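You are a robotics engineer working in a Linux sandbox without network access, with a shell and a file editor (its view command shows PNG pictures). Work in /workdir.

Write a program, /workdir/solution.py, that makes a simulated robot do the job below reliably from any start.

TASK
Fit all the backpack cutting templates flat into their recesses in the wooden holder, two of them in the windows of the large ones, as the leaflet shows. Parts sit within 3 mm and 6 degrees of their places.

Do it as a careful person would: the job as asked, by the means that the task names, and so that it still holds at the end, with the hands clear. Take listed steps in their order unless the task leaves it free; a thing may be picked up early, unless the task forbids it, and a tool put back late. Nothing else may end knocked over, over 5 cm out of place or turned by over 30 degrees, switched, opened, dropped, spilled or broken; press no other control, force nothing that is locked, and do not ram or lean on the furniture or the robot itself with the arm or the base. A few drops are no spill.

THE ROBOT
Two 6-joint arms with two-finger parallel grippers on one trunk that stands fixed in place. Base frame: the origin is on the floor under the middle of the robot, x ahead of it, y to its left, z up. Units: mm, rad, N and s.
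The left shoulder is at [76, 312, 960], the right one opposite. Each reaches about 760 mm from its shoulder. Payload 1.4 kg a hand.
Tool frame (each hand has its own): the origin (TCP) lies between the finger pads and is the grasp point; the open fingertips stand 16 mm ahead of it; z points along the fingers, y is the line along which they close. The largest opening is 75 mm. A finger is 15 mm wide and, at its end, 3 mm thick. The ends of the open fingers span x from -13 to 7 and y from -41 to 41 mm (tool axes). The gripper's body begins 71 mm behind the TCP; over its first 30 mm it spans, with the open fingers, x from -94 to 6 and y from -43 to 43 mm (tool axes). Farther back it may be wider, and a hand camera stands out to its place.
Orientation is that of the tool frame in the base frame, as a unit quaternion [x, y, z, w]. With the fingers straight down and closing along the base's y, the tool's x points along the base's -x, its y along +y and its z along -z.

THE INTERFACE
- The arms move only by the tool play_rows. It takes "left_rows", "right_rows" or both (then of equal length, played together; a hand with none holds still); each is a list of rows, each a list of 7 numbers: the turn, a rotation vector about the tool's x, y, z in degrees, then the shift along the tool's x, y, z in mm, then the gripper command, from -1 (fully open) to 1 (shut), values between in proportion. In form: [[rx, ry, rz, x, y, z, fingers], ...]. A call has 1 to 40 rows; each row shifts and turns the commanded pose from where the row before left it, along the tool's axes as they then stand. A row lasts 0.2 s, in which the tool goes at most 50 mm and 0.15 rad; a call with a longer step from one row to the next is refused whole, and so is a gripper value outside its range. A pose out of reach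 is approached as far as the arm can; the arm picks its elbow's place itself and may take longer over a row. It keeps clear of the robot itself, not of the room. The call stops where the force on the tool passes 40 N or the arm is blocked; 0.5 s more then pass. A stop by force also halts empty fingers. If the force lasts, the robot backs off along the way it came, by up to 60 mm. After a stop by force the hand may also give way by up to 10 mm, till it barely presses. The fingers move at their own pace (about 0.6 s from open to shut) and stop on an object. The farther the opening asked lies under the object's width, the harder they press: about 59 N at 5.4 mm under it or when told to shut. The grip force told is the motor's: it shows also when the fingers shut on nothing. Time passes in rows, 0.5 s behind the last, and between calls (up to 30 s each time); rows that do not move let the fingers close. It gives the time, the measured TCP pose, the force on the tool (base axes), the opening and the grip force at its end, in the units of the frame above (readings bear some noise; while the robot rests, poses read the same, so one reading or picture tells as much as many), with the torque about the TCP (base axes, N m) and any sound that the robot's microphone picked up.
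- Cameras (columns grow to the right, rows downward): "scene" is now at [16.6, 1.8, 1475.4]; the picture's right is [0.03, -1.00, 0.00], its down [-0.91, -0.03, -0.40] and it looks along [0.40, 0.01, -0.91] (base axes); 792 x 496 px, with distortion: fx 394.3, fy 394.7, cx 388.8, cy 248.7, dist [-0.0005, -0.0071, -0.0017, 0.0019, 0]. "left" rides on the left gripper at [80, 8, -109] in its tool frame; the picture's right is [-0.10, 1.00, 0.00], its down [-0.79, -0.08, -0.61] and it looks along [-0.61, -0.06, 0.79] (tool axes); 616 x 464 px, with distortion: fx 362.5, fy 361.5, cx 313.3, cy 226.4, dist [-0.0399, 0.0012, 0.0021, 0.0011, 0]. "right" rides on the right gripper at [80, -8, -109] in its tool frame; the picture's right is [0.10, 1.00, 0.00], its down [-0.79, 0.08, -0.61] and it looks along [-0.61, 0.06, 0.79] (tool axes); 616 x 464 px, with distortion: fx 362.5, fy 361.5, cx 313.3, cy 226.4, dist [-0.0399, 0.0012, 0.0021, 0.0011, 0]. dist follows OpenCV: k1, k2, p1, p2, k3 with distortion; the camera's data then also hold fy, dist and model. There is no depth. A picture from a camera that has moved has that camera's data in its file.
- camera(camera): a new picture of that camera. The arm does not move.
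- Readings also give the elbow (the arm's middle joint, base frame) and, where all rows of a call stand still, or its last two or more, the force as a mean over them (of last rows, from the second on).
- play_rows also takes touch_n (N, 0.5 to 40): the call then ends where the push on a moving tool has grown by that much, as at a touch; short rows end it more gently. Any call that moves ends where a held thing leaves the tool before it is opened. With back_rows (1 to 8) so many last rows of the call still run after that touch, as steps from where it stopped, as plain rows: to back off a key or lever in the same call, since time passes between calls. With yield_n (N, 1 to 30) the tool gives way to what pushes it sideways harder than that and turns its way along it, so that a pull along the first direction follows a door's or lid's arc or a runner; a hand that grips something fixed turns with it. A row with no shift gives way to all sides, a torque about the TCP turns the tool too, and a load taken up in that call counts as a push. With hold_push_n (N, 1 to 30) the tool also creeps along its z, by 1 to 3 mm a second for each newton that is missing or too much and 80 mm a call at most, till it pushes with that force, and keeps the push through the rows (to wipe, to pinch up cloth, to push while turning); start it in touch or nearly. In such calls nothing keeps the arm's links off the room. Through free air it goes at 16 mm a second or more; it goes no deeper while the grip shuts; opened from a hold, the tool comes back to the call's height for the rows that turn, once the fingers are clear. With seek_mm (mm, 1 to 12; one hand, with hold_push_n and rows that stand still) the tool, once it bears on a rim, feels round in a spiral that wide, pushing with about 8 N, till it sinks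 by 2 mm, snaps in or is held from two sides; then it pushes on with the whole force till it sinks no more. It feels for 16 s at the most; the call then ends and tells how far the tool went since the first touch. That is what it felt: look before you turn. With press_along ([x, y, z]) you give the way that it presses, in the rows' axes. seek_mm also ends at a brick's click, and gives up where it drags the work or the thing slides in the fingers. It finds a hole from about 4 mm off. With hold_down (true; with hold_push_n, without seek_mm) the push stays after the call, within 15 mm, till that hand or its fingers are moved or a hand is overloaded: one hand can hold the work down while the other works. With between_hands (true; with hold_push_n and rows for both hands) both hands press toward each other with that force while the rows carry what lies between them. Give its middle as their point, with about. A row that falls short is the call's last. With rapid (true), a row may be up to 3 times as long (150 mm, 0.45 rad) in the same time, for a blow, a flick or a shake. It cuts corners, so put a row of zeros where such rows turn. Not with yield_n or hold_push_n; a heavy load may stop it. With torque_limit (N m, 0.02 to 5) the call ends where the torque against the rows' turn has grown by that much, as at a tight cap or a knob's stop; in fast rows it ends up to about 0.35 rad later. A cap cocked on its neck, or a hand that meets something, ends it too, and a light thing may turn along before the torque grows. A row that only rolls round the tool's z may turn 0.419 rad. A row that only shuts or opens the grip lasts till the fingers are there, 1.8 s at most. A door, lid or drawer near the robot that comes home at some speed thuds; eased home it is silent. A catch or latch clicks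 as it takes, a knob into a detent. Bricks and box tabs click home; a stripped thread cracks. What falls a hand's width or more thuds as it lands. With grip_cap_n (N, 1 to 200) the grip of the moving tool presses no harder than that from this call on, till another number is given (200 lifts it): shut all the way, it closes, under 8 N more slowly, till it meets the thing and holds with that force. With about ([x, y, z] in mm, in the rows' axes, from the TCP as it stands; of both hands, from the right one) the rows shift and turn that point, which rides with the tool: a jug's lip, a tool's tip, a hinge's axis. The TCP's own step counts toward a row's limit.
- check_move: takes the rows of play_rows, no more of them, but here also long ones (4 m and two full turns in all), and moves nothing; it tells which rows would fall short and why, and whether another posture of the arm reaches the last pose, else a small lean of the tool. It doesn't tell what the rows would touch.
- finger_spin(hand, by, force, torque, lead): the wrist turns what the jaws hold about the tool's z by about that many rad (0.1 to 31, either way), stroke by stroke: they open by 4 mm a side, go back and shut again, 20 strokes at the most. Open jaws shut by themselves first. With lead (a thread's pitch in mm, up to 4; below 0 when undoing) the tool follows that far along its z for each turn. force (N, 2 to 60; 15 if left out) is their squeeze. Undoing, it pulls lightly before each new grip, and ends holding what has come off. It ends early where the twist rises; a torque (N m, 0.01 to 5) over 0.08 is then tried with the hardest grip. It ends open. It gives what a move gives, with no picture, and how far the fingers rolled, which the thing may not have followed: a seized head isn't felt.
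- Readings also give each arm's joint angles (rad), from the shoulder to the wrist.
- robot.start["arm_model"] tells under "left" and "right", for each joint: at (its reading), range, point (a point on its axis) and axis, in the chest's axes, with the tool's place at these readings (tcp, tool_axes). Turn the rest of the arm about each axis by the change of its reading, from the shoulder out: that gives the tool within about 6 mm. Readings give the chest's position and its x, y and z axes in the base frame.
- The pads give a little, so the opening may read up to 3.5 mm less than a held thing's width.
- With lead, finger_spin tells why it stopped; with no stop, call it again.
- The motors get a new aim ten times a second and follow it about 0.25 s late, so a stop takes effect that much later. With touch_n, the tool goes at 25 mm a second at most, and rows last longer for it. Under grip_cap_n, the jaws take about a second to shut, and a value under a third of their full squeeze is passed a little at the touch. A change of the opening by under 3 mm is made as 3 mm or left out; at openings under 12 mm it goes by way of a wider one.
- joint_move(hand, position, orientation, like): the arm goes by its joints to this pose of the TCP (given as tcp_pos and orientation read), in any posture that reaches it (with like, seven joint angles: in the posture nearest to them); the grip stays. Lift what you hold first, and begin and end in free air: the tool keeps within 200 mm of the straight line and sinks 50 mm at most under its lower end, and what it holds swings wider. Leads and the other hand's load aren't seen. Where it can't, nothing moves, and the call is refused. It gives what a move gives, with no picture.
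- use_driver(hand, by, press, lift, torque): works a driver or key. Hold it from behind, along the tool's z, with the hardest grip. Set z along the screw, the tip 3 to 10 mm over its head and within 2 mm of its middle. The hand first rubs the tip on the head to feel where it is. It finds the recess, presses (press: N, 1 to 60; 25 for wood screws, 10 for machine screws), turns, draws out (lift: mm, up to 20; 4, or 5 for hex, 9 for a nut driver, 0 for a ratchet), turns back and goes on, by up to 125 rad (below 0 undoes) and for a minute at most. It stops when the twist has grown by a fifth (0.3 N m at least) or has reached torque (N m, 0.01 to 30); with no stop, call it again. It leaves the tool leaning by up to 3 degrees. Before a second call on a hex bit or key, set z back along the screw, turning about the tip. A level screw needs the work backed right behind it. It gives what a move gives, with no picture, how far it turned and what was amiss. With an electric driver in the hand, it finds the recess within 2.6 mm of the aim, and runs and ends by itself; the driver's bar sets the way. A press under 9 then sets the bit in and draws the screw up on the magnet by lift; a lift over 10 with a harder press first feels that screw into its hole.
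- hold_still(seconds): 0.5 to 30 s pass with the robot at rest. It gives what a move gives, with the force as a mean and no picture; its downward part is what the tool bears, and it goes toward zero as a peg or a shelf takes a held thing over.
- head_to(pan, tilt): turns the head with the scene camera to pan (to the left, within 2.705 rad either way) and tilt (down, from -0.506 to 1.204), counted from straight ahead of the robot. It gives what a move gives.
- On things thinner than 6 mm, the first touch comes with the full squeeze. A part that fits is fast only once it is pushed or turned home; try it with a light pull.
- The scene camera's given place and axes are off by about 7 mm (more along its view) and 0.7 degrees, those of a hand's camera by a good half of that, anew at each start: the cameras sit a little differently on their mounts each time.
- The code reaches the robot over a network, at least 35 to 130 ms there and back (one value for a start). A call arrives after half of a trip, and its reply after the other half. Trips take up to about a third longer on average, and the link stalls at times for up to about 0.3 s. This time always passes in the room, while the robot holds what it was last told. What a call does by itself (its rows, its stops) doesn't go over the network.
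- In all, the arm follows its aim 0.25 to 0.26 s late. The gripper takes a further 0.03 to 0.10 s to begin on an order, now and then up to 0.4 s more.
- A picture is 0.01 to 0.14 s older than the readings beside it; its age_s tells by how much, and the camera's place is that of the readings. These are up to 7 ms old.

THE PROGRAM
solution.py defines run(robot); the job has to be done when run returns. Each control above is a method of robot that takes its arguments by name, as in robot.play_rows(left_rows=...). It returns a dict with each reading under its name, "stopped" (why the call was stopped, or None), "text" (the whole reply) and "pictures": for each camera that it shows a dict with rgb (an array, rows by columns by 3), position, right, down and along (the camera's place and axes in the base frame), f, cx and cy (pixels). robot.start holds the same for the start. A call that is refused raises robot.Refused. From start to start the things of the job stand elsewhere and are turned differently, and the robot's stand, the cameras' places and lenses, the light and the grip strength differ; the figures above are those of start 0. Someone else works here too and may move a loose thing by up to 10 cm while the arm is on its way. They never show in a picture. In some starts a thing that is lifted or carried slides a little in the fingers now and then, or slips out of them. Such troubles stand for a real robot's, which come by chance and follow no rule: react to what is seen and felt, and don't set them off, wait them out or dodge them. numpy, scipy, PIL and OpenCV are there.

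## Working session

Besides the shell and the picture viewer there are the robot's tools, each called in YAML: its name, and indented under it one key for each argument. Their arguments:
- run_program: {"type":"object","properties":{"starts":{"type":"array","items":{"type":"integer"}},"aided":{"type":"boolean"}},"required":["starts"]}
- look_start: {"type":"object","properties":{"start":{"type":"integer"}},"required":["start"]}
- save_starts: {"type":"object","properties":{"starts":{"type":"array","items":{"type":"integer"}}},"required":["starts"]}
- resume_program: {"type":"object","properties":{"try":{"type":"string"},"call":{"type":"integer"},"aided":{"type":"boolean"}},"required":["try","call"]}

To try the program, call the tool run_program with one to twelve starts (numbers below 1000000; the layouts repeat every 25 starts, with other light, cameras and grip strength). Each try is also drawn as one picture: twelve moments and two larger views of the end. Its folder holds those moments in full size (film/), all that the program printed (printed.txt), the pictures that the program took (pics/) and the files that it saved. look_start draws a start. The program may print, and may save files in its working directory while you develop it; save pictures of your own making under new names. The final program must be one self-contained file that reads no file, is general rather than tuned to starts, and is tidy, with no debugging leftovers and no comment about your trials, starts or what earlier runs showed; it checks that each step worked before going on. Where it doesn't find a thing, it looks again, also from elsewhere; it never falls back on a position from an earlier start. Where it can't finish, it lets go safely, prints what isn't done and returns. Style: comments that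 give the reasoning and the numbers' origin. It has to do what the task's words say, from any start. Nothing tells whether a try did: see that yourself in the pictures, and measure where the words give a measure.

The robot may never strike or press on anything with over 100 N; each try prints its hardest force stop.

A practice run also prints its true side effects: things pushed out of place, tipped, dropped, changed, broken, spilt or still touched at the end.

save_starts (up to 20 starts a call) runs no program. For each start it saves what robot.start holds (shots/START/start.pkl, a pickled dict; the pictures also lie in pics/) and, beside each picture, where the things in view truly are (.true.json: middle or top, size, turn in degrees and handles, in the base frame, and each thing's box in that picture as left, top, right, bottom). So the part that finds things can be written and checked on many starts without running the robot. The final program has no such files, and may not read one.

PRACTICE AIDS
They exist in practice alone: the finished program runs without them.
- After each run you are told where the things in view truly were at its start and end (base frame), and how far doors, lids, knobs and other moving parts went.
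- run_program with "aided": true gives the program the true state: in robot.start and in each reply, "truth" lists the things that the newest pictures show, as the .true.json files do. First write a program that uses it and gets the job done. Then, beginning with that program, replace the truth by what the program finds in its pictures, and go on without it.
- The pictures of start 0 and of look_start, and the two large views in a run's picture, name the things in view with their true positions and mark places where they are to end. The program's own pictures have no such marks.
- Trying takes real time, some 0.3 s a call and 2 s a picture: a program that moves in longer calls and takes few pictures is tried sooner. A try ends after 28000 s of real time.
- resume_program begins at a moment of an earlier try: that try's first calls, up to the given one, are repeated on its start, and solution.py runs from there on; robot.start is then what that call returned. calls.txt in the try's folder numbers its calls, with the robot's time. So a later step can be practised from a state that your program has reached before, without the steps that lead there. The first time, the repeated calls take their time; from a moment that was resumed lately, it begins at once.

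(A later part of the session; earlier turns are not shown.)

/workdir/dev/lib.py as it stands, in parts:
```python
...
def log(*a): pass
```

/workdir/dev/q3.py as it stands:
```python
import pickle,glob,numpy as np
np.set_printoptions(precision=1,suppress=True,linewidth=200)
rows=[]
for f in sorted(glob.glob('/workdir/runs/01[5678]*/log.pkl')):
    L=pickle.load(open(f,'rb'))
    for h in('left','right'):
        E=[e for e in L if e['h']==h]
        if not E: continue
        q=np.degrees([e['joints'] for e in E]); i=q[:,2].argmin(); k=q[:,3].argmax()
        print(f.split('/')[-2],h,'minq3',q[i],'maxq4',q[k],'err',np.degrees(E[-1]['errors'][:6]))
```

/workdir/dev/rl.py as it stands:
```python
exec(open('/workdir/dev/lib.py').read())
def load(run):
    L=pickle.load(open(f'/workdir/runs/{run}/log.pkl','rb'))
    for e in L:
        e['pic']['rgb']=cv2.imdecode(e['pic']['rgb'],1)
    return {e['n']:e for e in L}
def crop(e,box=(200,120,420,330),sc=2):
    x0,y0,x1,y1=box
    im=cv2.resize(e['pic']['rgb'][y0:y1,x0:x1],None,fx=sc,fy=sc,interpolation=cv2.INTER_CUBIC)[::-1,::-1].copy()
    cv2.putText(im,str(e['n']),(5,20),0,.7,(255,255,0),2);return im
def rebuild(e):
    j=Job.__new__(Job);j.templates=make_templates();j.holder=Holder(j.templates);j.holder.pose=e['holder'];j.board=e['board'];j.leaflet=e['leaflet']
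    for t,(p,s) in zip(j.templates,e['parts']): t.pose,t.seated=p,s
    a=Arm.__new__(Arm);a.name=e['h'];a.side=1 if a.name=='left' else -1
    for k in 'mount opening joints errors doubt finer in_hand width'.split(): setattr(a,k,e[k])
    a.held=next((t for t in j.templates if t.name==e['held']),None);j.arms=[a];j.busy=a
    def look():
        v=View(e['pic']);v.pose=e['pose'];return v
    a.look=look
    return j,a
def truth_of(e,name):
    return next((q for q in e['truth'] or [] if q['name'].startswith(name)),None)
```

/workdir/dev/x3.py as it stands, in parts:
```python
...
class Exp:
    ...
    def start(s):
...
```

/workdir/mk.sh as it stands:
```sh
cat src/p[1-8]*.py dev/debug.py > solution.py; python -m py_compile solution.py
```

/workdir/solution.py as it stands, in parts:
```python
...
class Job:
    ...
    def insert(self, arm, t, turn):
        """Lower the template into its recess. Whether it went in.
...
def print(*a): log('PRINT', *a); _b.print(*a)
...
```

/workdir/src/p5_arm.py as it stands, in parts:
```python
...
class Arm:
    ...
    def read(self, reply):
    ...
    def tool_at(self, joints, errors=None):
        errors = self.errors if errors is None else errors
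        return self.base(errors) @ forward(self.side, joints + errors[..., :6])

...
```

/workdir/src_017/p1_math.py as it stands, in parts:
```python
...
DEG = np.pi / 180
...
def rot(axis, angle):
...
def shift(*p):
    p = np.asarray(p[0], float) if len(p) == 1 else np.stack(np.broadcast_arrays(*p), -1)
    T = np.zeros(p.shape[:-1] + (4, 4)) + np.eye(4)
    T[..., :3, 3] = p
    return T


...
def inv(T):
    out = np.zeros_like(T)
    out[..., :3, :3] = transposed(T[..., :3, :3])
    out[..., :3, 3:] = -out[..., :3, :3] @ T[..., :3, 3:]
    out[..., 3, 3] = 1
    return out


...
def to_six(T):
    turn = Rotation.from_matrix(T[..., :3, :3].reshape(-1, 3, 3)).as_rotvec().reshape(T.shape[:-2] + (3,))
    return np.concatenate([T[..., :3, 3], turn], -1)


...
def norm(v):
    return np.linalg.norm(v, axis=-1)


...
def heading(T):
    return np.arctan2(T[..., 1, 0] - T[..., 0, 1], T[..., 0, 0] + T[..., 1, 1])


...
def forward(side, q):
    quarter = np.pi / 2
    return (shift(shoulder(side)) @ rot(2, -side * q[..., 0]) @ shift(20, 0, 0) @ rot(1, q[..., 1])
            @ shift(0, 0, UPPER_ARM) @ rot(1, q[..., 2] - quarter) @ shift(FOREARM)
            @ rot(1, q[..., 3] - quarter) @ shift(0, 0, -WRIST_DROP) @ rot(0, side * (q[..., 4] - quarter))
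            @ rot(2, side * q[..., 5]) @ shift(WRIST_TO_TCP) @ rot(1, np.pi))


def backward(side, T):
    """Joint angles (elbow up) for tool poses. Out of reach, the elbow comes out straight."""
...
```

```bash
cd /workdir && sed -i 's/01\[5678\]/01[678]/' dev/q3.py && sed -i "s/    L=pickle.load(open(f,'rb'))/    L=pickle.load(open(f,'rb'))\n    if not L or not isinstance(L[0],dict): continue/" dev/q3.py && python dev/q3.py; cat runs/020_start66/solution.py | tail -50
```

```text
017_start27 left minq3 [ 49.1  72.6  27.6  43.1  74.8 -18.6] maxq4 [ 20.8  48.5  45.1  81.2 100.3  75.1] err [-0.4  0.1  0.8  1.7 -1.4 -4. ]
017_start27 right minq3 [ 16.   67.9  33.9  76.1  85.5 112.8] maxq4 [-6.1 58.2 39.1 83.5 92.3 10.5] err [-0.3  0.2  1.2 -1.7 -2.5  0.2]
017_start28 left minq3 [  5.   69.4  37.   60.8 118.6  65.2] maxq4 [ 4.2 56.3 42.4 80.9 91.5  2.9] err [-0.4  0.2  0.7  0.1 -1.9 -3. ]
017_start28 right minq3 [ 21.3  66.9  37.5  69.   78.2 112.3] maxq4 [  6.3  42.6  55.6  77.1  80.5 -71.7] err [ 0.   0.2  0.6  1.1 -0.  -0.4]
017_start29 left minq3 [ 27.9  58.1  38.5  72.  104.1  54.7] maxq4 [-3.5 58.3 38.7 83.4 88.2  1.9] err [-0.3 -0.2  0.8 -0.6  1.9 -0.6]
017_start29 right minq3 [26.2 65.1 36.1 53.1 87.8 -1.2] maxq4 [-8.9 52.2 44.5 79.2 90.   0. ] err [ 0.6  1.   0.4  3.5  0.5 -2.2]
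017_start30 left minq3 [36.2 57.1 39.5 73.3 99.9 51.1] maxq4 [ 26.1  46.6  49.5  80.7  78.9 -73.1] err [-0.1  0.4  0.7  0.1  1.1  0.2]
017_start30 right minq3 [-17.3  59.4  40.1  73.8  91.   -0.4] maxq4 [ 19.9  41.8  57.7  80.8  81.6 -73.4] err [ 0.3  0.2  0.1 -3.2 -0.8  1.4]
017_start33 left minq3 [ 29.5  50.9  40.7  81.7  75.5 -75. ] maxq4 [ 29.5  50.9  40.7  81.7  75.5 -75. ] err [-0.3  0.2  0.7  1.8 -0.5  0.8]
017_start33 right minq3 [32.6 54.5 44.6 68.  99.9 53.2] maxq4 [-27.8  50.1  53.4  72.5  88.4  -2. ] err [0.3 0.2 0.5 3.6 2.  0.8]
017_start34 left minq3 [27.6 64.  41.4 41.9 89.2 -1.8] maxq4 [39.2 50.  55.3 72.4 90.5  1.3] err [-0.5 -0.1  0.9  2.  -1.  -0.6]
017_start34 right minq3 [ -3.1  67.8  35.5  71.7  76.2 107.3] maxq4 [ 15.6  52.6  38.7  79.  101.3  50.4] err [0.4 0.2 0.5 0.1 0.5 1.7]
017_start37 left minq3 [ 31.2  70.5  33.8  71.1  67.4 111.9] maxq4 [12.9 52.2 45.4 79.6 88.   3.7] err [-0.4 -0.3  0.5 -2.3  2.  -3.8]
017_start37 right minq3 [  55.2   69.    35.2   73.4   95.4 -112.6] maxq4 [ 12.   47.1  48.1  81.   79.3 -74. ] err [ 1.  -0.1  0.4  0.4  1.8  2.8]
017_start38 left minq3 [  40.5   66.6   35.1   72.3  102.2 -108.7] maxq4 [-9.3 58.5 38.5 82.3 88.2  1.4] err [-0.1 -0.1  0.7  1.   1.7 -1. ]
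017_start38 right minq3 [ 28.3  59.5  37.9  72.1 107.1  52. ] maxq4 [-37.3  67.3  48.6  83.5  75.3  24.1] err [ 0.  -0.2  0.6 -1.5 -1.1  0.7]
017_start39 left minq3 [ 7.9 67.1 37.5 74.4 90.6 98.2] maxq4 [-8.1 58.1 39.4 81.7 90.2 -5.5] err [ 0.1 -0.3  1.   0.5 -0.5  6.3]
017_start39 right minq3 [12.8 54.9 38.7 83.2 88.3 -4. ] maxq4 [12.8 54.9 38.7 83.2 88.3 -4. ] err [ 0.   0.6  1.  -2.5  1.3  3.2]
017_start45 left minq3 [-14.5  54.4  44.   67.6  87.5   0.6] maxq4 [18.5 42.8 59.9 73.4 87.2  1.1] err [ 0.2 -0.1  1.1  3.   2.1 -2.6]
017_start45 right minq3 [ 21.2  64.2  39.   75.6  81.7 113. ] maxq4 [ 24.9  47.4  48.2  83.2  79.1 -71.2] err [ 0.   0.2  0.4 -1.8  1.1 -0.9]
017_start46 left minq3 [ 35.8  62.9  41.7  55.3  67.2 -47.3] maxq4 [13.1 42.  62.  74.1 90.7  1.5] err [-0.3  0.2  1.3  1.2 -0.8 -3. ]
017_start46 right minq3 [  41.7   70.9   27.5   83.9   95.3 -102.8] maxq4 [  41.7   70.9   27.5   83.9   95.3 -102.8] err [-0.   0.2  0.6 -2.7 -0.6 -3.8]
017_start47 left minq3 [ 48.2  52.8  37.1  80.2 100.1  51.3] maxq4 [ 48.2  52.8  37.1  80.2 100.1  51.3] err [-0.3 -0.1  0.6  3.6 -2.2  1.7]
017_start47 right minq3 [  50.2   65.1   40.6   73.5   88.4 -108.7] maxq4 [-14.4  50.   49.1  74.3  89.1  -2. ] err [0.1 0.5 1.1 0.8 1.3 1.8]
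018_start50 left minq3 [ 29.5  57.8  38.3  74.6  77.  -48.3] maxq4 [ 26.   46.2  49.8  81.1  79.2 -68.2] err [-0.4 -0.2  1.  -0.6  1.1 -4.3]
018_start50 right minq3 [ 37.2  66.9  34.7  56.4  72.  -33.4] maxq4 [15.1 48.2 51.4 82.4 90.  -0.4] err [-0.  -0.   1.3 -2.8 -0.1 -1. ]
018_start51 left minq3 [-19.7  57.5  39.8  77.2  90.9  -2. ] maxq4 [14.7 39.1 67.6 77.7 90.4 -1.4] err [-0.3  0.3  1.5 -0.2 -0.4  2.9]
018_start51 right minq3 [ 35.1  61.4  36.3  66.5  64.4 -53.7] maxq4 [30.3 42.6 60.3 77.4 89.8  1.3] err [ 0.   0.1  0.9 -1.2 -0.1 -2.1]
018_start52 left minq3 [ 23.7  59.6  37.3  66.   71.  -49. ] maxq4 [ 13.8  45.2  50.8  78.1  81.9 -66.4] err [-0.4  0.1  0.6  1.9 -1.7 -4. ]
018_start52 right minq3 [  27.    76.7   22.3   81.1   93.2 -115.7] maxq4 [  27.    76.7   22.3   81.1   93.2 -115.7] err [-0.2 -0.1  1.4 -1.5 -2.2  0.3]
018_start54 left minq3 [42.2 64.  38.9 54.6 86.4 -0.8] maxq4 [-3.2 56.8 41.3 82.3 88.1  0.2] err [ 0.  -0.   0.7 -0.4  2.  -0.5]
018_start54 right minq3 [26.6 64.9 35.5 53.4 88.3 -0.5] maxq4 [-44.2  68.3  44.2  80.1  72.5  45.5] err [ 0.3  0.   0.8  3.6  0.7 -2.5]
018_start56 left minq3 [ 31.3  52.5  40.3  77.1  70.5 -64.5] maxq4 [ 31.3  52.5  40.3  77.1  70.5 -64.5] err [ 0.1  0.2  1.1  1.7  1.  -0.3]
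018_start56 right minq3 [-33.   68.1  38.   60.1  75.8   7.3] maxq4 [ 2.  46.4 54.5 82.8 91.8  0.8] err [-0.3  0.1  0.6 -4.1 -2.  -1.6]
018_start57 left minq3 [14.1 51.7 46.3 76.  90.2  2.5] maxq4 [34.  46.1 54.1 78.4 89.9  2.2] err [-0.1  0.1  1.2  0.2 -0.8 -3.7]
018_start57 right minq3 [-8.2 53.5 43.  81.3 89.9  2.6] maxq4 [-41.2  66.3  46.3  81.6  67.8 105.6] err [-0.2  0.2  1.1 -3.6  0.5 -2. ]
018_start60 left minq3 [-2.1 56.9 41.9 81.9 89.7  0.3] maxq4 [ 30.1  44.8  53.7  83.4  74.7 -77.3] err [-0.2 -0.2  0.8 -5.6  0.2 -0.2]
018_start60 right minq3 [  61.4   66.    40.2   73.9   95.  -106.3] maxq4 [ 8.6 39.6 67.5 79.6 87.6 -4.6] err [ 0.5  0.4  0.5 -2.3  2.4  4.1]
018_start61 left minq3 [ 40.4  53.2  38.4  81.8 103.1  49.1] maxq4 [ 40.4  53.2  38.4  81.8 103.1  49.1] err [-0.6 -0.   0.6 -2.3 -1.4  4.3]
018_start61 right minq3 [ 31.9  57.8  38.4  73.2 101.2  52.5] maxq4 [-26.6  53.5  48.7  77.9  90.2  -0.5] err [ 0.2  0.3  1.1  0.1  0.1 -1.3]
018_start63 left minq3 [31.  48.  39.8 77.1 89.8 -0.2] maxq4 [-9.2 56.3 42.2 80.4 88.2  0.3] err [-0.1  0.1  0.5  1.   1.5 -1.2]
018_start63 right minq3 [  49.9   67.    36.6   72.8  104.4 -110.4] maxq4 [ 12.1  50.4  44.4  82.5  72.  -78.2] err [ 0.  -0.3  0.6 -1.6 -1.2  0.7]
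018_start64 left minq3 [-8.2 59.3 36.5 83.2 90.4 -4.3] maxq4 [-8.2 59.3 36.5 83.2 90.4 -4.3] err [-0.5 -0.1  1.4  0.2  0.   5.9]
018_start64 right minq3 [ 20.   58.6  37.3  77.4  76.4 -57.4] maxq4 [12.9 54.4 39.7 82.9 88.  -5.3] err [ 0.3  0.6  1.6 -3.   1.4  3.1]
018_start65 left minq3 [ 26.4  69.8  33.4  79.7  98.4 -72.4] maxq4 [30.5 54.2 39.9 81.9 90.7 -0.5] err [-0.2  0.1  1.1 -1.5 -0.8  0.9]
018_start65 right minq3 [ 25.4  58.6  38.2  73.5  76.4 -51.6] maxq4 [-27.1  53.1  49.   77.   88.7  -0.6] err [-0.1  0.1  1.2  0.7  1.8 -0.9]
018_start66 left minq3 [-25.6  66.5  39.2  80.6  72.9 104.6] maxq4 [-25.6  66.5  39.2  80.6  72.9 104.6] err [-0.1 -0.3  1.1  1.2  0.7 -2.8]
018_start66 right minq3 [ 58.1  58.5  37.1  64.1 108.9  58.3] maxq4 [-11.3  54.2  43.8  66.6  91.6   0.5] err [-0.  -0.2  0.7  9.8 -1.7 -1.5]
    quarter = np.pi / 2
    return (shift(shoulder(side)) @ rot(2, -side * q[..., 0]) @ shift(20, 0, 0) @ rot(1, q[..., 1])
            @ shift(0, 0, UPPER_ARM) @ rot(1, q[..., 2] - quarter) @ shift(FOREARM)
            @ rot(1, q[..., 3] - quarter) @ shift(0, 0, -WRIST_DROP) @ rot(0, side * (q[..., 4] - quarter))
            @ rot(2, side * q[..., 5]) @ shift(WRIST_TO_TCP) @ rot(1, np.pi))


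def backward(side, T):
    """Joint angles (elbow up) for tool poses. Out of reach, the elbow comes out straight."""
    flange = T @ rot(1, np.pi)
    wrist = flange[..., :3, 3] - flange[..., :3, :3] @ WRIST_TO_TCP - shoulder(side)
    azimuth = np.arctan2(wrist[..., 1], wrist[..., 0])
    R = rot(2, -azimuth) @ flange
    pitch = np.arctan2(R[..., 0, 2], R[..., 2, 2])
    swing = -np.arcsin(np.clip(R[..., 1, 2], -1, 1))
    roll = np.arctan2(R[..., 1, 0], R[..., 1, 1])
    out = norm(wrist[..., :2]) - 20 + WRIST_DROP * np.sin(pitch)
    up = wrist[..., 2] + WRIST_DROP * np.cos(pitch)
    fore = norm(FOREARM)
    bend = np.arccos(np.clip((out ** 2 + up ** 2 - UPPER_ARM ** 2 - fore ** 2) / (2 * UPPER_ARM * fore), -1, 1))
    lift = np.arctan2(out, up) - np.arctan2(fore * np.sin(bend), UPPER_ARM + fore * np.cos(bend))
    elbow = bend + STRAIGHT_ELBOW
    return np.stack([-side * azimuth, lift, elbow, pitch + np.pi - lift - elbow,
                     side * swing + np.pi / 2, side * roll], -1)


def slack(q):
    """How far in rad joint angles are from any limit. Within 0.25 rad of straight, the elbow adds no reach."""
    return np.minimum(np.minimum(q - JOINT_LOW, JOINT_HIGH - q).min(-1), (q[..., 2] - STRAIGHT_ELBOW - 0.25) / 2)
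np.set_printoptions(precision=1, suppress=True, linewidth=200, legacy="1.25")
def run(robot):
    r=robot.start; side=-1
    def q_of(r): return np.delete(r['right_joint angles'],2)
    def jump(q):
        T=forward(side,q)
        r=robot.joint_move(hand='right',position=T[:3,3].tolist(),orientation=Rotation.from_matrix(T[:3,:3]).as_quat().tolist(),like=np.insert(q,2,0).tolist())
        print('jump',q/DEG,'got',q_of(r)/DEG,r['stopped'],r['right_ft_force']); return T
    q=q_of(r); print('start',q/DEG, r['right_tcp_pos'], r['right_ft_force'], r['right_torque'])
    robot.camera(camera='scene')
    for k in range(3):
        r=robot.play_rows(right_rows=[[0,0,0,0,0,-15,1],[0,0,0,0,0,0,1]]); print('up',q_of(r)/DEG,r['right_tcp_pos'],r['right_ft_force'],r['right_torque'],r['stopped'])
    for base in ([27.6,54,40,74,93.4,105.5],[27.6,58,40,70,93.4,105.5],[27.6,58,40,70,93.4,0],[27.6,61,40,67,93.4,105.5]):
        cmd=jump(np.array(base)*DEG)
        for k in range(1,5):
            q=(np.array(base)+np.array([0,1.4,-3,1.6,0,0])*k)*DEG
            new=forward(side,q); s=to_six(inv(cmd)@new); cmd=new
            r=robot.play_rows(right_rows=[[*(s[3:]/DEG),*s[:3],1],[0,0,0,0,0,0,1]])
            print(k,'cmd',q/DEG,'got',(q_of(r)-q)/DEG,'miss',np.array(r['right_tcp_pos'])-cmd[:3,3],'F',r['right_ft_force'],r['right_torque'],r['stopped'])
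            if r['stopped']: break
        robot.camera(camera='scene')
```

View /workdir/runs/020_start66/film.png

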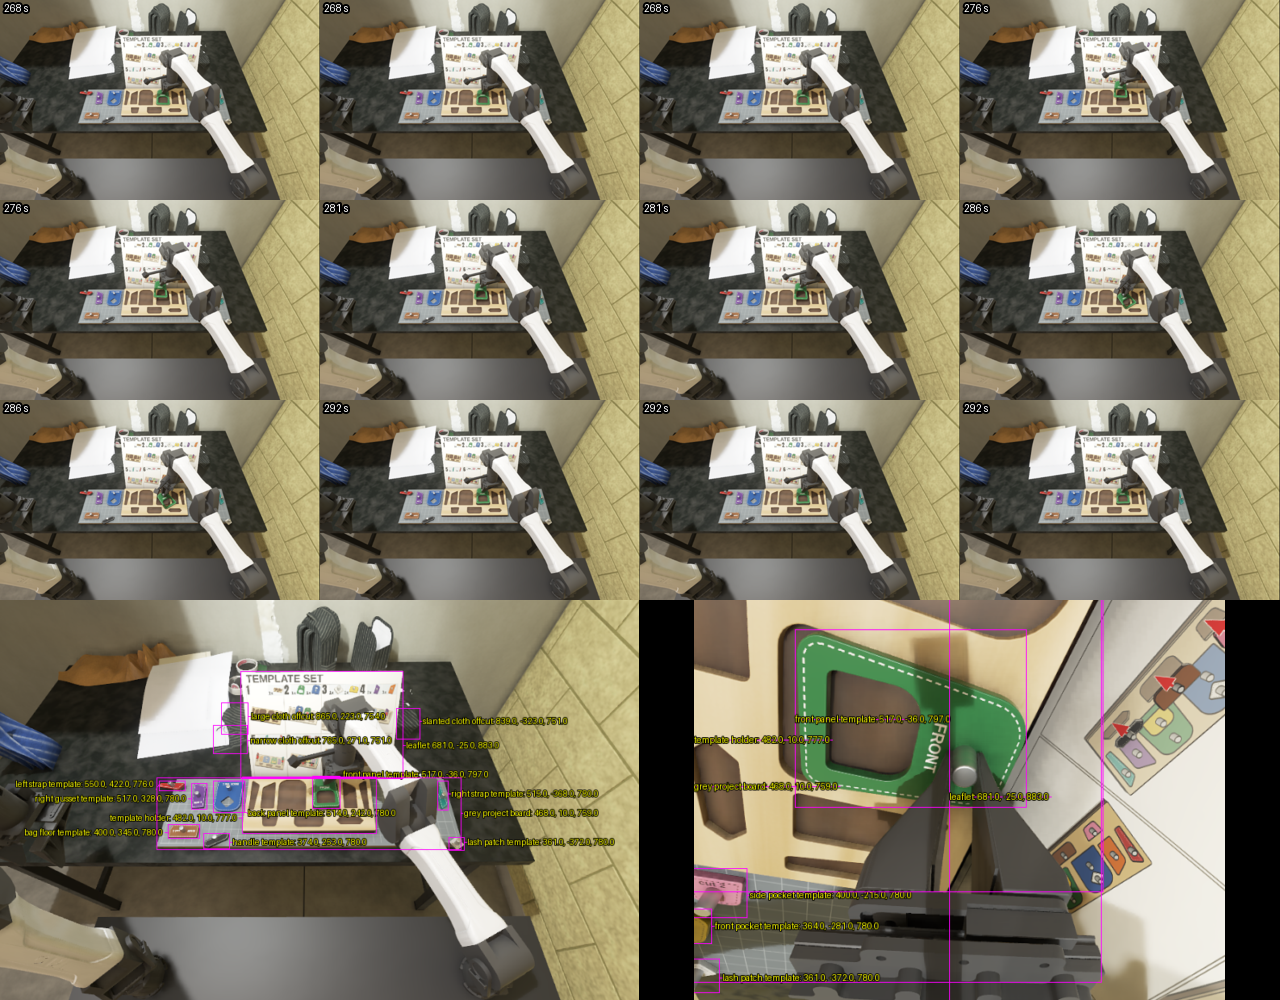

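```bash
cd /workdir && cat src/p1_math.py > solution.py && cat >> solution.py <<'E'

np.set_printoptions(precision=1, suppress=True, linewidth=200, legacy="1.25")
def run(robot):
    side=-1
    def q_of(r): return np.delete(r['right_joint angles'],2)
    def jump(q):
        T=forward(side,q)
        r=robot.joint_move(hand='right',position=T[:3,3].tolist(),orientation=Rotation.from_matrix(T[:3,:3]).as_quat().tolist(),like=np.insert(q,2,0).tolist())
        print('jump',q/DEG,'got',(q_of(r)-q)/DEG,r['stopped'],r['right_ft_force'],T[:3,3]); return T
    m=robot.start['arm_model']['right']; print(m)
    for base,step,n in (([-20,20,70,56,90,0],[0,0,0,3,0,0],10),([-20,45,45,56,90,0],[0,0,0,3,0,0],10),([-20,45,50,50,90,0],[0,1.4,-3,1.6,0,0],10)):
        cmd=jump(np.array(base)*DEG)
        for k in range(1,n+1):
            q=(np.array(base)+np.array(step)*k)*DEG
            new=forward(side,q); s=to_six(inv(cmd)@new); cmd=new
            r=robot.play_rows(right_rows=[[*(s[3:]/DEG),*s[:3],-1],[0,0,0,0,0,0,-1]])
            F=np.array(r['right_ft_force'])
            print(k,'cmd',q/DEG,'got',(q_of(r)-q)/DEG,'miss',np.array(r['right_tcp_pos'])-cmd[:3,3],'F',F,r['right_torque'],r['stopped'],'REACH' if 'reach' in r['text'] else '')
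            if r['stopped'] or norm(F)>12 or np.abs(q_of(r)-q).max()>6*DEG: print(r['text']); break
E
```

```text
(no output)
```

run_program:
  starts: [66]
  aided: true

```text
start 66: the program ran to its end; ended at 26 s after 26 calls; force stops 0; side effects: none; picture: runs/021_start66/film.png
truly, at the start (base frame, mm): back panel template middle [514.0, 242.0, 780.0], turned 90.0 degrees; front panel template middle [514.0, -222.0, 780.0], turned -96.0 degrees; left gusset template middle [519.0, -308.0, 780.0], turned 90.0 degrees; right gusset template middle [517.0, 328.0, 780.0], turned -85.0 degrees; left strap template middle [550.0, 422.0, 776.0], turned 167.0 degrees; right strap template middle [515.0, -368.0, 780.0], turned 90.0 degrees; bag floor template middle [400.0, 345.0, 780.0], turned 90.0 degrees; side pocket template middle [400.0, -215.0, 780.0], turned 0.0 degrees; handle template middle [374.0, 253.0, 780.0], turned 117.0 degrees; front pocket template middle [364.0, -281.0, 780.0], turned -104.0 degrees; lash patch template middle [361.0, -372.0, 780.0], turned -13.0 degrees
truly, at the end (base frame, mm): back panel template middle [514.0, 242.0, 780.0], turned 90.0 degrees; front panel template middle [514.0, -222.0, 780.0], turned -96.0 degrees; left gusset template middle [519.0, -308.0, 780.0], turned 90.0 degrees; right gusset template middle [517.0, 328.0, 780.0], turned -85.0 degrees; left strap template middle [550.0, 422.0, 776.0], turned 167.0 degrees; right strap template middle [515.0, -368.0, 780.0], turned 90.0 degrees; bag floor template middle [400.0, 345.0, 780.0], turned 90.0 degrees; side pocket template middle [400.0, -215.0, 780.0], turned 0.0 degrees; handle template middle [374.0, 253.0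, 780.0], turned 117.0 degrees; front pocket template middle [364.0, -281.0, 780.0], turned -104.0 degrees; lash patch template middle [361.0, -372.0, 780.0], turned -13.0 degrees; slanted cloth offcut middle [839.0, -323.0, 751.0], its own corners [[832.0, -256.0, 753.0], [806.0, -361.0, 753.0], [906.0, -364.0, 752.0], [872.0, -282.0, 750.0]], 100% lying open

left_ft_force: [0.1, 0.9, 0.2]
left_torque: [-0.01, 0.01, 0.0]
left_width: 74.9
left_gripper_force: 0.1
left_joint angles: [-0.74, 0.077, 0.0, 1.724, 1.337, 1.583, -0.738]
left_elbow: [89.9, 327.0, 1222.9]
right_tcp_pos: [523.6, -468.9, 964.7]
right_orientation: [0.17, 0.97, -0.032, 0.171]
right_ft_force: [1.1, 0.2, -0.5]
right_torque: [-0.06, -0.21, 0.04]
right_width: 74.9
right_gripper_force: 0.0
right_joint angles: [-0.347, 0.791, 0.0, 0.784, 1.22, 1.574, 0.0]
right_elbow: [255.1, -370.9, 1146.0]
right joints allow a turn about the tool's z of: [2.094, -2.094]
chest position: [0.0, -0.0, 959.8]
chest axes: [[1.0, 0.0, 0.0], [0.0, 1.0, 0.0], [0.0, 0.0, 1.0]]
head pan, tilt: [-0.133, 0.925]
jump [-20.  45.  50.  50.  90.   0.] got [ 0.1  0.9 -1.6  0.8 -0.1  0.2] None [4.1, -1.7, 1.6] [ 584.2 -490.8  963. ]
1 cmd [-20.   46.4  47.   51.6  90.    0. ] got [ 0.  -1.   0.6 -0.6 -0.1  0.1] miss [0.4 0.2 6.8] F [-2.5  0.8 -1.2] [-0.03, 0.0, 0.0] None 
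2 cmd [-20.   47.8  44.   53.2  90.    0. ] got [ 0.  -0.8  0.6 -0.5 -0.1  0.1] miss [0.4 1.1 5.2] F [-2.3  1.2 -0.9] [-0.01, 0.02, -0.04] None 
3 cmd [-20.   49.2  41.   54.8  90.    0. ] got [ 0.1 -1.1  1.3 -0.7 -0.1  0.2] miss [-0.8  1.2  4.4] F [-2.5  1.  -1.4] [0.0, -0.02, -0.02] None 
4 cmd [-20.   50.6  38.   56.4  90.    0. ] got [ 0.1 -1.1  1.4 -0.7 -0.1  0.2] miss [-0.6  2.   3.3] F [-3.6  1.  -1.1] [-0.02, -0.05, -0.02] None 
5 cmd [-20.  52.  35.  58.  90.   0.] got [ 0.  -0.9  2.5 -0.6 -0.1  0.2] miss [-3.7  2.5 -5.1] F [-7.6  2.3 -4.1] [0.03, -0.02, 0.01] None 
6 cmd [-20.   53.4  32.   59.6  90.    0. ] got [ 0.1 -0.9  9.5 -0.6 -0.1  0.2] miss [-23.4   9.9 -45.5] F [-22.1   8.5 -10. ] [-0.02, -0.04, 0.0] None 
time_s: 25.6
left_tcp_pos: [231.4, 499.2, 985.6]
left_orientation: [-0.002, 1.0, 0.006, -0.003]
left_ft_force: [0.1, 0.0, -0.6]
left_torque: [0.03, 0.04, 0.05]
left_width: 74.9
left_gripper_force: 0.1
left_joint angles: [-0.74, 0.077, 0.0, 1.724, 1.337, 1.583, -0.738]
left_elbow: [89.9, 327.0, 1222.9]
right_tcp_pos: [575.2, -486.1, 929.2]
right_orientation: [0.169, 0.957, -0.039, 0.23]
right_ft_force: [-22.1, 8.5, -10.0]
right_torque: [-0.02, -0.04, 0.0]
right_width: 74.9
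right_gripper_force: 0.0
right_joint angles: [-0.347, 0.916, 0.0, 0.724, 1.03, 1.569, 0.003]
right_elbow: [276.0, -378.1, 1121.1]
right joints allow a turn about the tool's z of: [2.094, -2.094]
chest position: [0.0, -0.0, 959.8]
chest axes: [[1.0, 0.0, 0.0], [0.0, 1.0, 0.0], [0.0, 0.0, 1.0]]
head pan, tilt: [-0.133, 0.925]
```

```bash
cd /workdir && cut -c1-250 runs/021_start66/printed.txt | head -70
```

```text
{'at': [-0.43092, 0.09826, 0.0, 1.70117, 1.35246, 1.57499, -0.43476], 'range': [[-2.58309, 3.01942], [-1.53589, 2.05949], [0.0, 0.0], [0.03491, 3.05433], [-1.53589, 1.53589], [0.03491, 3.10669], [-2.05949, 2.05949]], 'point': [[60.0, -300.0, -40.9], 
jump [-20.  20.  70.  56.  90.   0.] got [-0.4 -0.4  1.  -0.3 -0.4 -0.4] None [-2.0, 0.7, -1.3] [ 485.9 -455.  1044.2]
1 cmd [-20.  20.  70.  59.  90.   0.] got [-0.3 -0.3  0.3 -0.3 -0.3 -0.3] miss [-0.6 -1.1  1.2] F [-1.   0.6 -0.9] [-0.02, -0.01, 0.0] None 
2 cmd [-20.  20.  70.  62.  90.   0.] got [-0.2 -0.3  0.2 -0.6 -0.3 -0.4] miss [ 0.9 -1.5  1.7] F [ 0.   0.3 -0.2] [0.01, 0.0, 0.02] None 
3 cmd [-20.  20.  70.  65.  90.   0.] got [-0.2 -0.3  0.3 -0.4 -0.2 -0.4] miss [ 0.2 -1.2  1.2] F [-1.1  0.5 -0.2] [-0.03, -0.07, 0.02] None 
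4 cmd [-20.  20.  70.  68.  90.   0.] got [-0.2 -0.3  0.3 -0.2 -0.1 -0.2] miss [-0.7 -1.   1. ] F [-0.8  0.1  0. ] [-0.01, 0.0, 0.02] None 
5 cmd [-20.  20.  70.  71.  90.   0.] got [-0.3 -0.3  0.2 -0.1 -0.1 -0.3] miss [-1.2 -1.4  0.9] F [-1.   0.1 -1. ] [0.01, 0.03, -0.01] None 
6 cmd [-20.  20.  70.  74.  90.   0.] got [-0.2 -0.3  0.2 -0.2  0.  -0.3] miss [-0.5 -1.5  1.1] F [ 1.4 -0.3  1.2] [0.01, -0.01, -0.03] None 
7 cmd [-20.  20.  70.  77.  90.   0.] got [-0.2 -0.3  0.2 -0.3  0.1 -0.4] miss [-0.3 -2.   0.8] F [-1.2  0.6  0.4] [-0.01, -0.02, -0.01] None 
8 cmd [-20.  20.  70.  80.  90.   0.] got [-0.2 -0.3  0.1 -1.9  0.1 -0.4] miss [ 6.4 -4.4  1.2] F [-1.6  0.2 -0.9] [-0.03, -0.07, -0.04] None 
9 cmd [-20.  20.  70.  83.  90.   0.] got [-0.2 -0.3  0.1 -4.8  0.1 -0.4] miss [17.8 -8.8  0.7] F [-1.5  0.7 -2.9] [-0.09, -0.13, 0.01] None 
10 cmd [-20.  20.  70.  86.  90.   0.] got [-0.2 -0.2  0.  -7.6  0.2 -0.4] miss [ 29.5 -13.4   0.2] F [ 0.8 -0.1  0.5] [-0.13, -0.22, 0.02] None 
time_s: 10.8
left_tcp_pos: [231.4, 499.2, 985.6]
left_orientation: [-0.002, 1.0, 0.006, -0.003]
left_ft_force: [0.2, -0.1, 0.4]
left_torque: [0.04, 0.0, 0.01]
left_width: 74.9
left_gripper_force: 0.0
left_joint angles: [-0.74, 0.077, 0.0, 1.724, 1.337, 1.583, -0.738]
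left_elbow: [89.9, 327.0, 1222.9]
right_tcp_pos: [397.9, -425.6, 1025.4]
right_orientation: [0.171, 0.98, -0.02, 0.102]
right_ft_force: [0.8, -0.1, 0.5]
right_torque: [-0.13, -0.22, 0.02]
right_width: 74.9
right_gripper_force: 0.0
right_joint angles: [-0.353, 0.346, 0.0, 1.222, 1.368, 1.574, -0.007]
right_elbow: [163.0, -338.0, 1208.2]
right joints allow a turn about the tool's z of: [2.094, -2.094]
chest position: [0.0, -0.0, 959.8]
chest axes: [[1.0, 0.0, 0.0], [0.0, 1.0, 0.0], [0.0, 0.0, 1.0]]
head pan, tilt: [-0.133, 0.925]
jump [-20.  45.  45.  56.  90.   0.] got [ 0.  -1.   1.1 -0.9 -0.3  0.2] None [-5.0, 0.8, -2.3] [ 576.5 -488.   982.8]
1 cmd [-20.  45.  45.  59.  90.   0.] got [ 0.1 -0.2  1.6 -1.  -0.1  0.1] miss [-0.2  1.6 -5.8] F [-2.9  1.6 -1.8] [-0.03, 0.0, 0.01] None 
2 cmd [-20.  45.  45.  62.  90.   0.] got [ 0.   0.1  1.5 -0.4 -0.1  0.1] miss [-3.   1.2 -8.5] F [-1.6  0.5 -1. ] [0.02, 0.01, 0.01] None 
3 cmd [-20.  45.  45.  65.  90.   0.] got [ 0.  -0.1  0.4 -0.3  0.   0. ] miss [ 0.4  0.1 -0.5] F [-2.2  0.  -0.4] [-0.01, -0.05, -0.02] None 
4 cmd [-20.  45.  45.  68.  90.   0.] got [ 0.1 -0.  -0.9  0.4  0.1  0. ] miss [1.4 0.2 4.4] F [-0.3 -0.2 -0.5] [0.0, 0.03, 0.01] None 
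5 cmd [-20.  45.  45.  71.  90.   0.] got [ 0.   0.3 -0.5 -1.8  0.1  0. ] miss [ 8.4 -3.3  1.6] F [-1.6  0.3 -0.7] [-0.03, -0.08, 0.02] None 
6 cmd [-20.  45.  45.  74.  90.   0.] got [ 0.1  0.2  0.2 -4.3  0.1  0. ] miss [16.5 -5.8 -0.1] F [-0.2 -0.3 -1.1] [-0.04, -0.12, -0.01] None 
7 cmd [-20.  45.  45.  77.  90.   0.] got [ 0.1  0.3 -0.1 -7.1  0.2  0. ] miss [ 28.6 -10.6   2.1] F [ 1.1  0.2 -0.5] [-0.06, -0.21, 0.04] None 
time_s: 18.8
left_tcp_pos: [231.4, 499.2, 985.6]
left_orientation: [-0.002, 1.0, 0.006, -0.003]
left_ft_force: [0.1, 0.9, 0.2]
left_torque: [-0.01, 0.01, 0.0]
left_width: 74.9
left_gripper_force: 0.1
left_joint angles: [-0.74, 0.077, 0.0, 1.724, 1.337, 1.583, -0.738]
left_elbow: [89.9, 327.0, 1222.9]
right_tcp_pos: [523.6, -468.9, 964.7]
right_orientation: [0.17, 0.97, -0.032, 0.171]
right_ft_force: [1.1, 0.2, -0.5]
right_torque: [-0.06, -0.21, 0.04]
right_width: 74.9
right_gripper_force: 0.0
right_joint angles: [-0.347, 0.791, 0.0, 0.784, 1.22, 1.574, 0.0]
right_elbow: [255.1, -370.9, 1146.0]
right joints allow a turn about the tool's z of: [2.094, -2.094]
chest position: [0.0, -0.0, 959.8]
chest axes: [[1.0, 0.0, 0.0], [0.0, 1.0, 0.0], [0.0, 0.0, 1.0]]
head pan, tilt: [-0.133, 0.925]
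jump [-20.  45.  50.  50.  90.   0.] got [ 0.1  0.9 -1.6  0.8 -0.1  0.2] None [4.1, -1.7, 1.6] [ 584.2 -490.8  963. ]
1 cmd [-20.   46.4  47.   51.6  90.    0. ] got [ 0.  -1.   0.6 -0.6 -0.1  0.1] miss [0.4 0.2 6.8] F [-2.5  0.8 -1.2] [-0.03, 0.0, 0.0] None 
2 cmd [-20.   47.8  44.   53.2  90.    0. ] got [ 0.  -0.8  0.6 -0.5 -0.1  0.1] miss [0.4 1.1 5.2] F [-2.3  1.2 -0.9] [-0.01, 0.02, -0.04] None 
3 cmd [-20.   49.2  41.   54.8  90.    0. ] got [ 0.1 -1.1  1.3 -0.7 -0.1  0.2] miss [-0.8  1.2  4.4] F [-2.5  1.  -1.4] [0.0, -0.02, -0.02] None 
4 cmd [-20.   50.6  38.   56.4  90.    0. ] got [ 0.1 -1.1  1.4 -0.7 -0.1  0.2] miss [-0.6  2.   3.3] F [-3.6  1.  -1.1] [-0.02, -0.05, -0.02] None 
5 cmd [-20.  52.  35.  58.  90.   0.] got [ 0.  -0.9  2.5 -0.6 -0.1  0.2] miss [-3.7  2.5 -5.1] F [-7.6  2.3 -4.1] [0.03, -0.02, 0.01] None 
6 cmd [-20.   53.4  32.   59.6  90.    0. ] got [ 0.1 -0.9  9.5 -0.6 -0.1  0.2] miss [-23.4   9.9 -45.5] F [-22.1   8.5 -10. ] [-0.02, -0.04, 0.0] None 
time_s: 25.6
```

```bash
cd /workdir && sh mk.sh && cat dev/lib.py && cat > dev/q4.py <<'E'
exec(open('/workdir/dev/rl.py').read())
import glob
for f in sorted(glob.glob('/workdir/runs/01[78]*/log.pkl')):
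    L=pickle.load(open(f,'rb'))
    e0=[e for e in L if e['n']>12 and truth_of(e,'template holder')][0]
    q=truth_of(e0,'template holder')
    c=np.array(q.get('centre') or q.get('top'),float)
    H=e0['holder']
    yaw=q['yaw']
    true=shift(c[0],c[1],795)@rot(2,yaw*DEG)
    W=true@inv(H)
    out=f.split('/')[-2]+f' world {(true-H)[:3,3].round(1)} {heading(W)/DEG:.1f} '
    for h,side in(('left',1),('right',-1)):
        E=[e for e in L if e['h']==h and e['n']>12]
        j,a=rebuild(E[0]); a.side=side
        Q=np.array([e['joints'] for e in E]); T=W@a.tool_at(Q); R=forward(side,Q)
        d=(T-R)[:,:3,3]
        qt=backward(side,T)
        out+=f' | {h[0]} d {d.mean(0).round(1)} sd {d.std(0).round(1)} base {a.errors[6:9].round(0)} q3min {qt[:,2].min()/DEG:.0f} q4max {qt[:,3].max()/DEG:.0f}'
        if '66' in f and h=='right':
            for rd in([-20.2,19.8,70,78.4,90.2,-.4],[-19.9,45.3,44.9,69.9,90.2,0],[-19.9,49.5,39.4,55.7,89.9,0],[-19.9,51.1,37.5,57.4,89.9,0],[27.5,54.5,38.9,68.3,93.6,105.7]):
                print(rd,backward(side,W@a.tool_at(np.array(rd)*DEG))/DEG,backward(side,a.tool_at(np.array(rd)*DEG))/DEG)
    print(out)
print(q)
E
python dev/q4.py
```

```text
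import sys,glob,pickle,time
for f in sorted(glob.glob('/workdir/src/p[0-9]*.py')): exec(compile(open(f).read(),f,'exec'))
np.set_printoptions(precision=2,suppress=True,linewidth=170)
K6=np.array([1,1,1,DEG,DEG,DEG])
def sixd(T): return to_six(T)/K6
def draw(v,T,edges,step=1.5,sc=2,im=None,flip=True):
    if im is None: im=cv2.resize(v.rgb,None,fx=sc,fy=sc,interpolation=cv2.INTER_CUBIC)
    P=edges(inv(T[None])[:,:3,3],step)[0][0];uv=v.project(carry(T,P));d,st,w,_,_=v.measure(T[None],edges,2,step)
    for a,w_,s_,d_ in zip(uv,w[0],st[0],d[0]):
        if w_>0: cv2.circle(im,tuple(((a+.5)*sc*16-8).astype(int)),12+2*sc,(0,255,0) if s_>.5 and abs(d_)<1 else (255,0,0),-1,cv2.LINE_AA,4)
    return im
def mont(ims,cols,f,flip=False):
    H=max(i.shape[0] for i in ims);W=max(i.shape[1] for i in ims)
    ims=[np.pad(i[::-1,::-1] if flip else i,((0,H-i.shape[0]),(0,W-i.shape[1]),(0,0))) for i in ims]
    while len(ims)%cols: ims.append(ims[0]*0)
    cv2.imwrite(f,np.vstack([np.hstack(ims[i:i+cols]) for i in range(0,len(ims),cols)])[:,:,::-1])
def read_pose(r,h):
    T=shift(r[h+'_tcp_pos']);T[:3,:3]=Rotation.from_quat(r[h+'_orientation']).as_matrix();return T
import json
def truth_list(s):
    return json.load(open(glob.glob(f'/workdir/shots/{s}/pics/*scene*.true.json')[0]))['things']
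def holder_true(s):
    t=[t for t in truth_list(s) if t['name'].startswith('back panel')][0]['centre'];return shift(t[0]-32,t[1]-232,786)@rot(2,-np.pi/2)
def flat_true(t,tr_):
    c=np.r_[(t.rim.max(0)+t.rim.min(0))/2,12];return shift(tr_['centre'])@rot(2,np.radians(tr_['yaw']+90)-np.pi/2)@shift(-c)
def log(*a): pass
017_start27 world [-6.9  9.4 20.6] 0.2  | l d [0.1 2.3 6.8] sd [4.2 3.6 2. ] base [ 16. -13. -12.] q3min 14 q4max 90 | r d [-0.5 -1.  11.5] sd [1.4 0.8 2.2] base [  5. -12.  -7.] q3min 34 q4max 86
017_start28 world [-2.1 -1.1  6.6] -0.1  | l d [-0.2  2.6  9.4] sd [1.7 1.3 1.2] base [ 3. -1.  3.] q3min 35 q4max 84 | r d [-0.3 -0.5  9.7] sd [1.  3.1 0.8] base [9. 1. 4.] q3min 26 q4max 81
017_start29 world [  0.1 -22.1   7.6] -0.8  | l d [-0.7 -1.1 11.4] sd [1.2 0.3 1.1] base [-8. 10.  2.] q3min 35 q4max 85 | r d [0.2 0.8 4.6] sd [2.5 7.4 2.6] base [18. 16. -1.] q3min 14 q4max 93
017_start30 world [ 3.6 -1.8  0.7] -0.7  | l d [0.1 0.8 9.5] sd [0.8 1.3 1.1] base [-5. -4.  9.] q3min 33 q4max 82 | r d [-1.9  2.1 11.6] sd [2.  4.  2.2] base [-14.  -6.  11.] q3min 47 q4max 76
017_start33 world [-9.3  1.3  5.7] -0.0  | l d [-0.5  4.9  7.6] sd [2.6 2.8 1.5] base [16. -4.  3.] q3min 31 q4max 78 | r d [ 1.4 -2.1  7.2] sd [2.5 6.9 2.4] base [25.  1.  2.] q3min 26 q4max 83
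017_start34 world [  8.8 -15.4  12.8] -0.5  | l d [-0.2  5.6  5.6] sd [1.8 3.3 2.5] base [-3. 11. -5.] q3min 31 q4max 78 | r d [-0.7  0.1 10.3] sd [0.9 1.1 0.4] base [-5. 10. -3.] q3min 31 q4max 79
017_start37 world [-19.4 -14.6  -9.2] -1.5  | l d [ 0.4 -4.8 13.4] sd [2.1 2.5 2.1] base [ 3. -2. 20.] q3min 37 q4max 78 | r d [-0.1  0.7 10.3] sd [1.3 1.9 1.4] base [27.  3. 19.] q3min 30 q4max 85
017_start38 world [ -6.6 -11.7  15.4] -0.4  | l d [-0.4  1.5  9.3] sd [1.7 1.7 2. ] base [ 8.  4. -7.] q3min 24 q4max 88 | r d [-1.3 -0.3 11.7] sd [0.9 1.1 1.1] base [ 4.  7. -4.] q3min 39 q4max 83
017_start39 world [-0.2 -0.2 11.7] 0.8  | l d [0.2 3.8 9.3] sd [4.1 2.8 2. ] base [ 8.  7. -1.] q3min 32 q4max 87 | r d [ 0.1  0.5 11.9] sd [2.3 1.8 1.7] base [-8.  3.  1.] q3min 41 q4max 80
017_start45 world [ 7.6  9.5 25.5] 0.3  | l d [0.2 2.9 5.7] sd [4.9 5.8 2.9] base [  8. -15. -16.] q3min 29 q4max 80 | r d [-0.6  1.7 11.3] sd [1.  2.1 1.4] base [-15.  -6. -15.] q3min 38 q4max 75
017_start46 world [ 6.   6.3 16.6] -0.1  | l d [1.  2.9 8.5] sd [3.2 4.1 1.3] base [  3. -10.  -6.] q3min 29 q4max 80 | r d [-1.1  3.2 11.6] sd [1.7 3.  1.5] base [-14.  -5.  -2.] q3min 31 q4max 82
017_start47 world [-3.5  2.4 16.7] 0.2  | l d [1.1 8.7 8.4] sd [3.8 6.4 1.7] base [ 20.   2. -10.] q3min 20 q4max 90 | r d [ 1.1 -0.5  9.7] sd [1.9 4.9 1.3] base [12. -1. -5.] q3min 33 q4max 81
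018_start50 world [ -1.6 -10.8  17.9] -0.5  | l d [-0.1 -1.2 10.4] sd [3.3 1.7 0.9] base [-3. -1. -8.] q3min 32 q4max 79 | r d [-1.5  1.5 12.2] sd [1.7 1.6 1.2] base [-4. 11. -4.] q3min 37 q4max 78
018_start51 world [ -5.3 -10.3   5.3] -0.3  | l d [0.3 3.4 9.6] sd [2.6 3.6 1. ] base [ 9. 10.  5.] q3min 31 q4max 83 | r d [-0.4  0.8 10.4] sd [1.8 0.8 0.5] base [ 5. 11.  7.] q3min 33 q4max 79
018_start52 world [  1.8 -15.7  -3.5] -0.2  | l d [0.5 2.3 7.6] sd [2.8 3.7 1.9] base [ 7. 12. 12.] q3min 14 q4max 82 | r d [-0.6 -1.1 10.4] sd [1.  0.9 1.7] base [-2. 13. 14.] q3min 24 q4max 80
018_start54 world [ 0.9 -4.6  7.9] -0.6  | l d [ 0.1 -1.5 10.9] sd [0.5 0.7 0.9] base [-5. -2. -0.] q3min 36 q4max 84 | r d [-0.5 -0.7  5.5] sd [2.7 6.7 2.5] base [17.  4.  1.] q3min 14 q4max 93
018_start56 world [-5.9 -4.6  6.5] 0.3  | l d [-0.3  4.4  6.9] sd [2.5 2.6 2.3] base [17.  4.  2.] q3min 29 q4max 82 | r d [-1.6  2.4 12.7] sd [1.9 5.4 2.5] base [-10.   5.   4.] q3min 47 q4max 78
018_start57 world [12.3  6.4  9.7] 0.3  | l d [0.8 2.1 8.3] sd [2.9 1.6 1.6] base [-6. -8.  1.] q3min 40 q4max 81 | r d [-1.   3.3 11.5] sd [1.8 4.  1.9] base [-24.  -1.   4.] q3min 47 q4max 78
018_start60 world [ 4.6 -2.8 11.1] -0.2  | l d [-3.3 -8.1 10.7] sd [1.9 5.9 2.1] base [-28.   1.   1.] q3min 53 q4max 72 | r d [-1.1  1.6 11.3] sd [2.2 2.6 1.8] base [-11.   2.   2.] q3min 41 q4max 78
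018_start61 world [  1.4 -14.4  12.1] -0.4  | l d [-2.8 -0.7 10.4] sd [3.1 2.3 1.6] base [-15.  12.  -2.] q3min 45 q4max 78 | r d [ 0.1 -0.1  9.6] sd [1.6 2.8 0.9] base [ 5. 14. -1.] q3min 28 q4max 82
018_start63 world [ 2.1 -1.6 15. ] -0.7  | l d [-0.1  1.2  7.9] sd [1.3 1.6 1.6] base [-1. -7. -6.] q3min 32 q4max 86 | r d [-1.6 -0.  11.7] sd [0.8 1.3 1. ] base [-5. -4. -3.] q3min 38 q4max 76
018_start64 world [  2.6 -18.9  24.4] -0.3  | l d [-1.7  3.3  8.6] sd [4.2 2.7 0.9] base [ -3.  14. -16.] q3min 33 q4max 87 | r d [-0.4  1.1 12.3] sd [1.8 1.6 1.8] base [ -8.  16. -12.] q3min 40 q4max 78
018_start65 world [-8.3 -1.8 13.4] 0.4  | l d [-1.7  0.1  9.2] sd [2.2 0.9 1.1] base [ 5.  2. -4.] q3min 37 q4max 78 | r d [0.8 0.  8.8] sd [2.2 3.  1.1] base [14.  9. -2.] q3min 21 q4max 85
[-20.2, 19.8, 70, 78.4, 90.2, -0.4] [-19.01  31.01  53.99  93.83  88.53  -0.59] [-18.77  28.24  60.57  90.01  88.53  -0.46]
[-19.9, 45.3, 44.9, 69.9, 90.2, 0] [-19.02  62.85  13.76  94.13  88.66  -0.5 ] [-18.81  63.5   13.76  93.48  88.68  -0.4 ]
[-19.9, 49.5, 39.4, 55.7, 89.9, 0] [-19.07  64.25  13.76  77.23  88.6   -0.63] [-18.87  64.91  13.76  76.56  88.64  -0.54]
[-19.9, 51.1, 37.5, 57.4, 89.9, 0] [-19.08  64.87  13.76  78.01  88.57  -0.62] [-18.87  65.54  13.76  77.33  88.61  -0.54]
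[27.5, 54.5, 38.9, 68.3, 93.6, 105.7] [ 24.85  68.31  13.76  90.08  91.27 101.73] [ 25.49  69.15  13.76  89.25  91.34 102.27]
018_start66 world [ 6.1 -3.6  9.8] -0.1  | l d [0.9 1.5 9.9] sd [3.2 3.3 0.8] base [ 1. -2. -1.] q3min 32 q4max 86 | r d [ -1.2 -17.4  -5.2] sd [ 4.3 13.   5.3] base [34. -2. -7.] q3min 14 q4max 92
{'name': 'template holder', 'centre': [482.0, 10.0, 777.0], 'size': [352.0, 176.0, 18.0], 'yaw': -90.0, 'tilt': 0, 'foot_top_z': [768.0, 786.0]}
```

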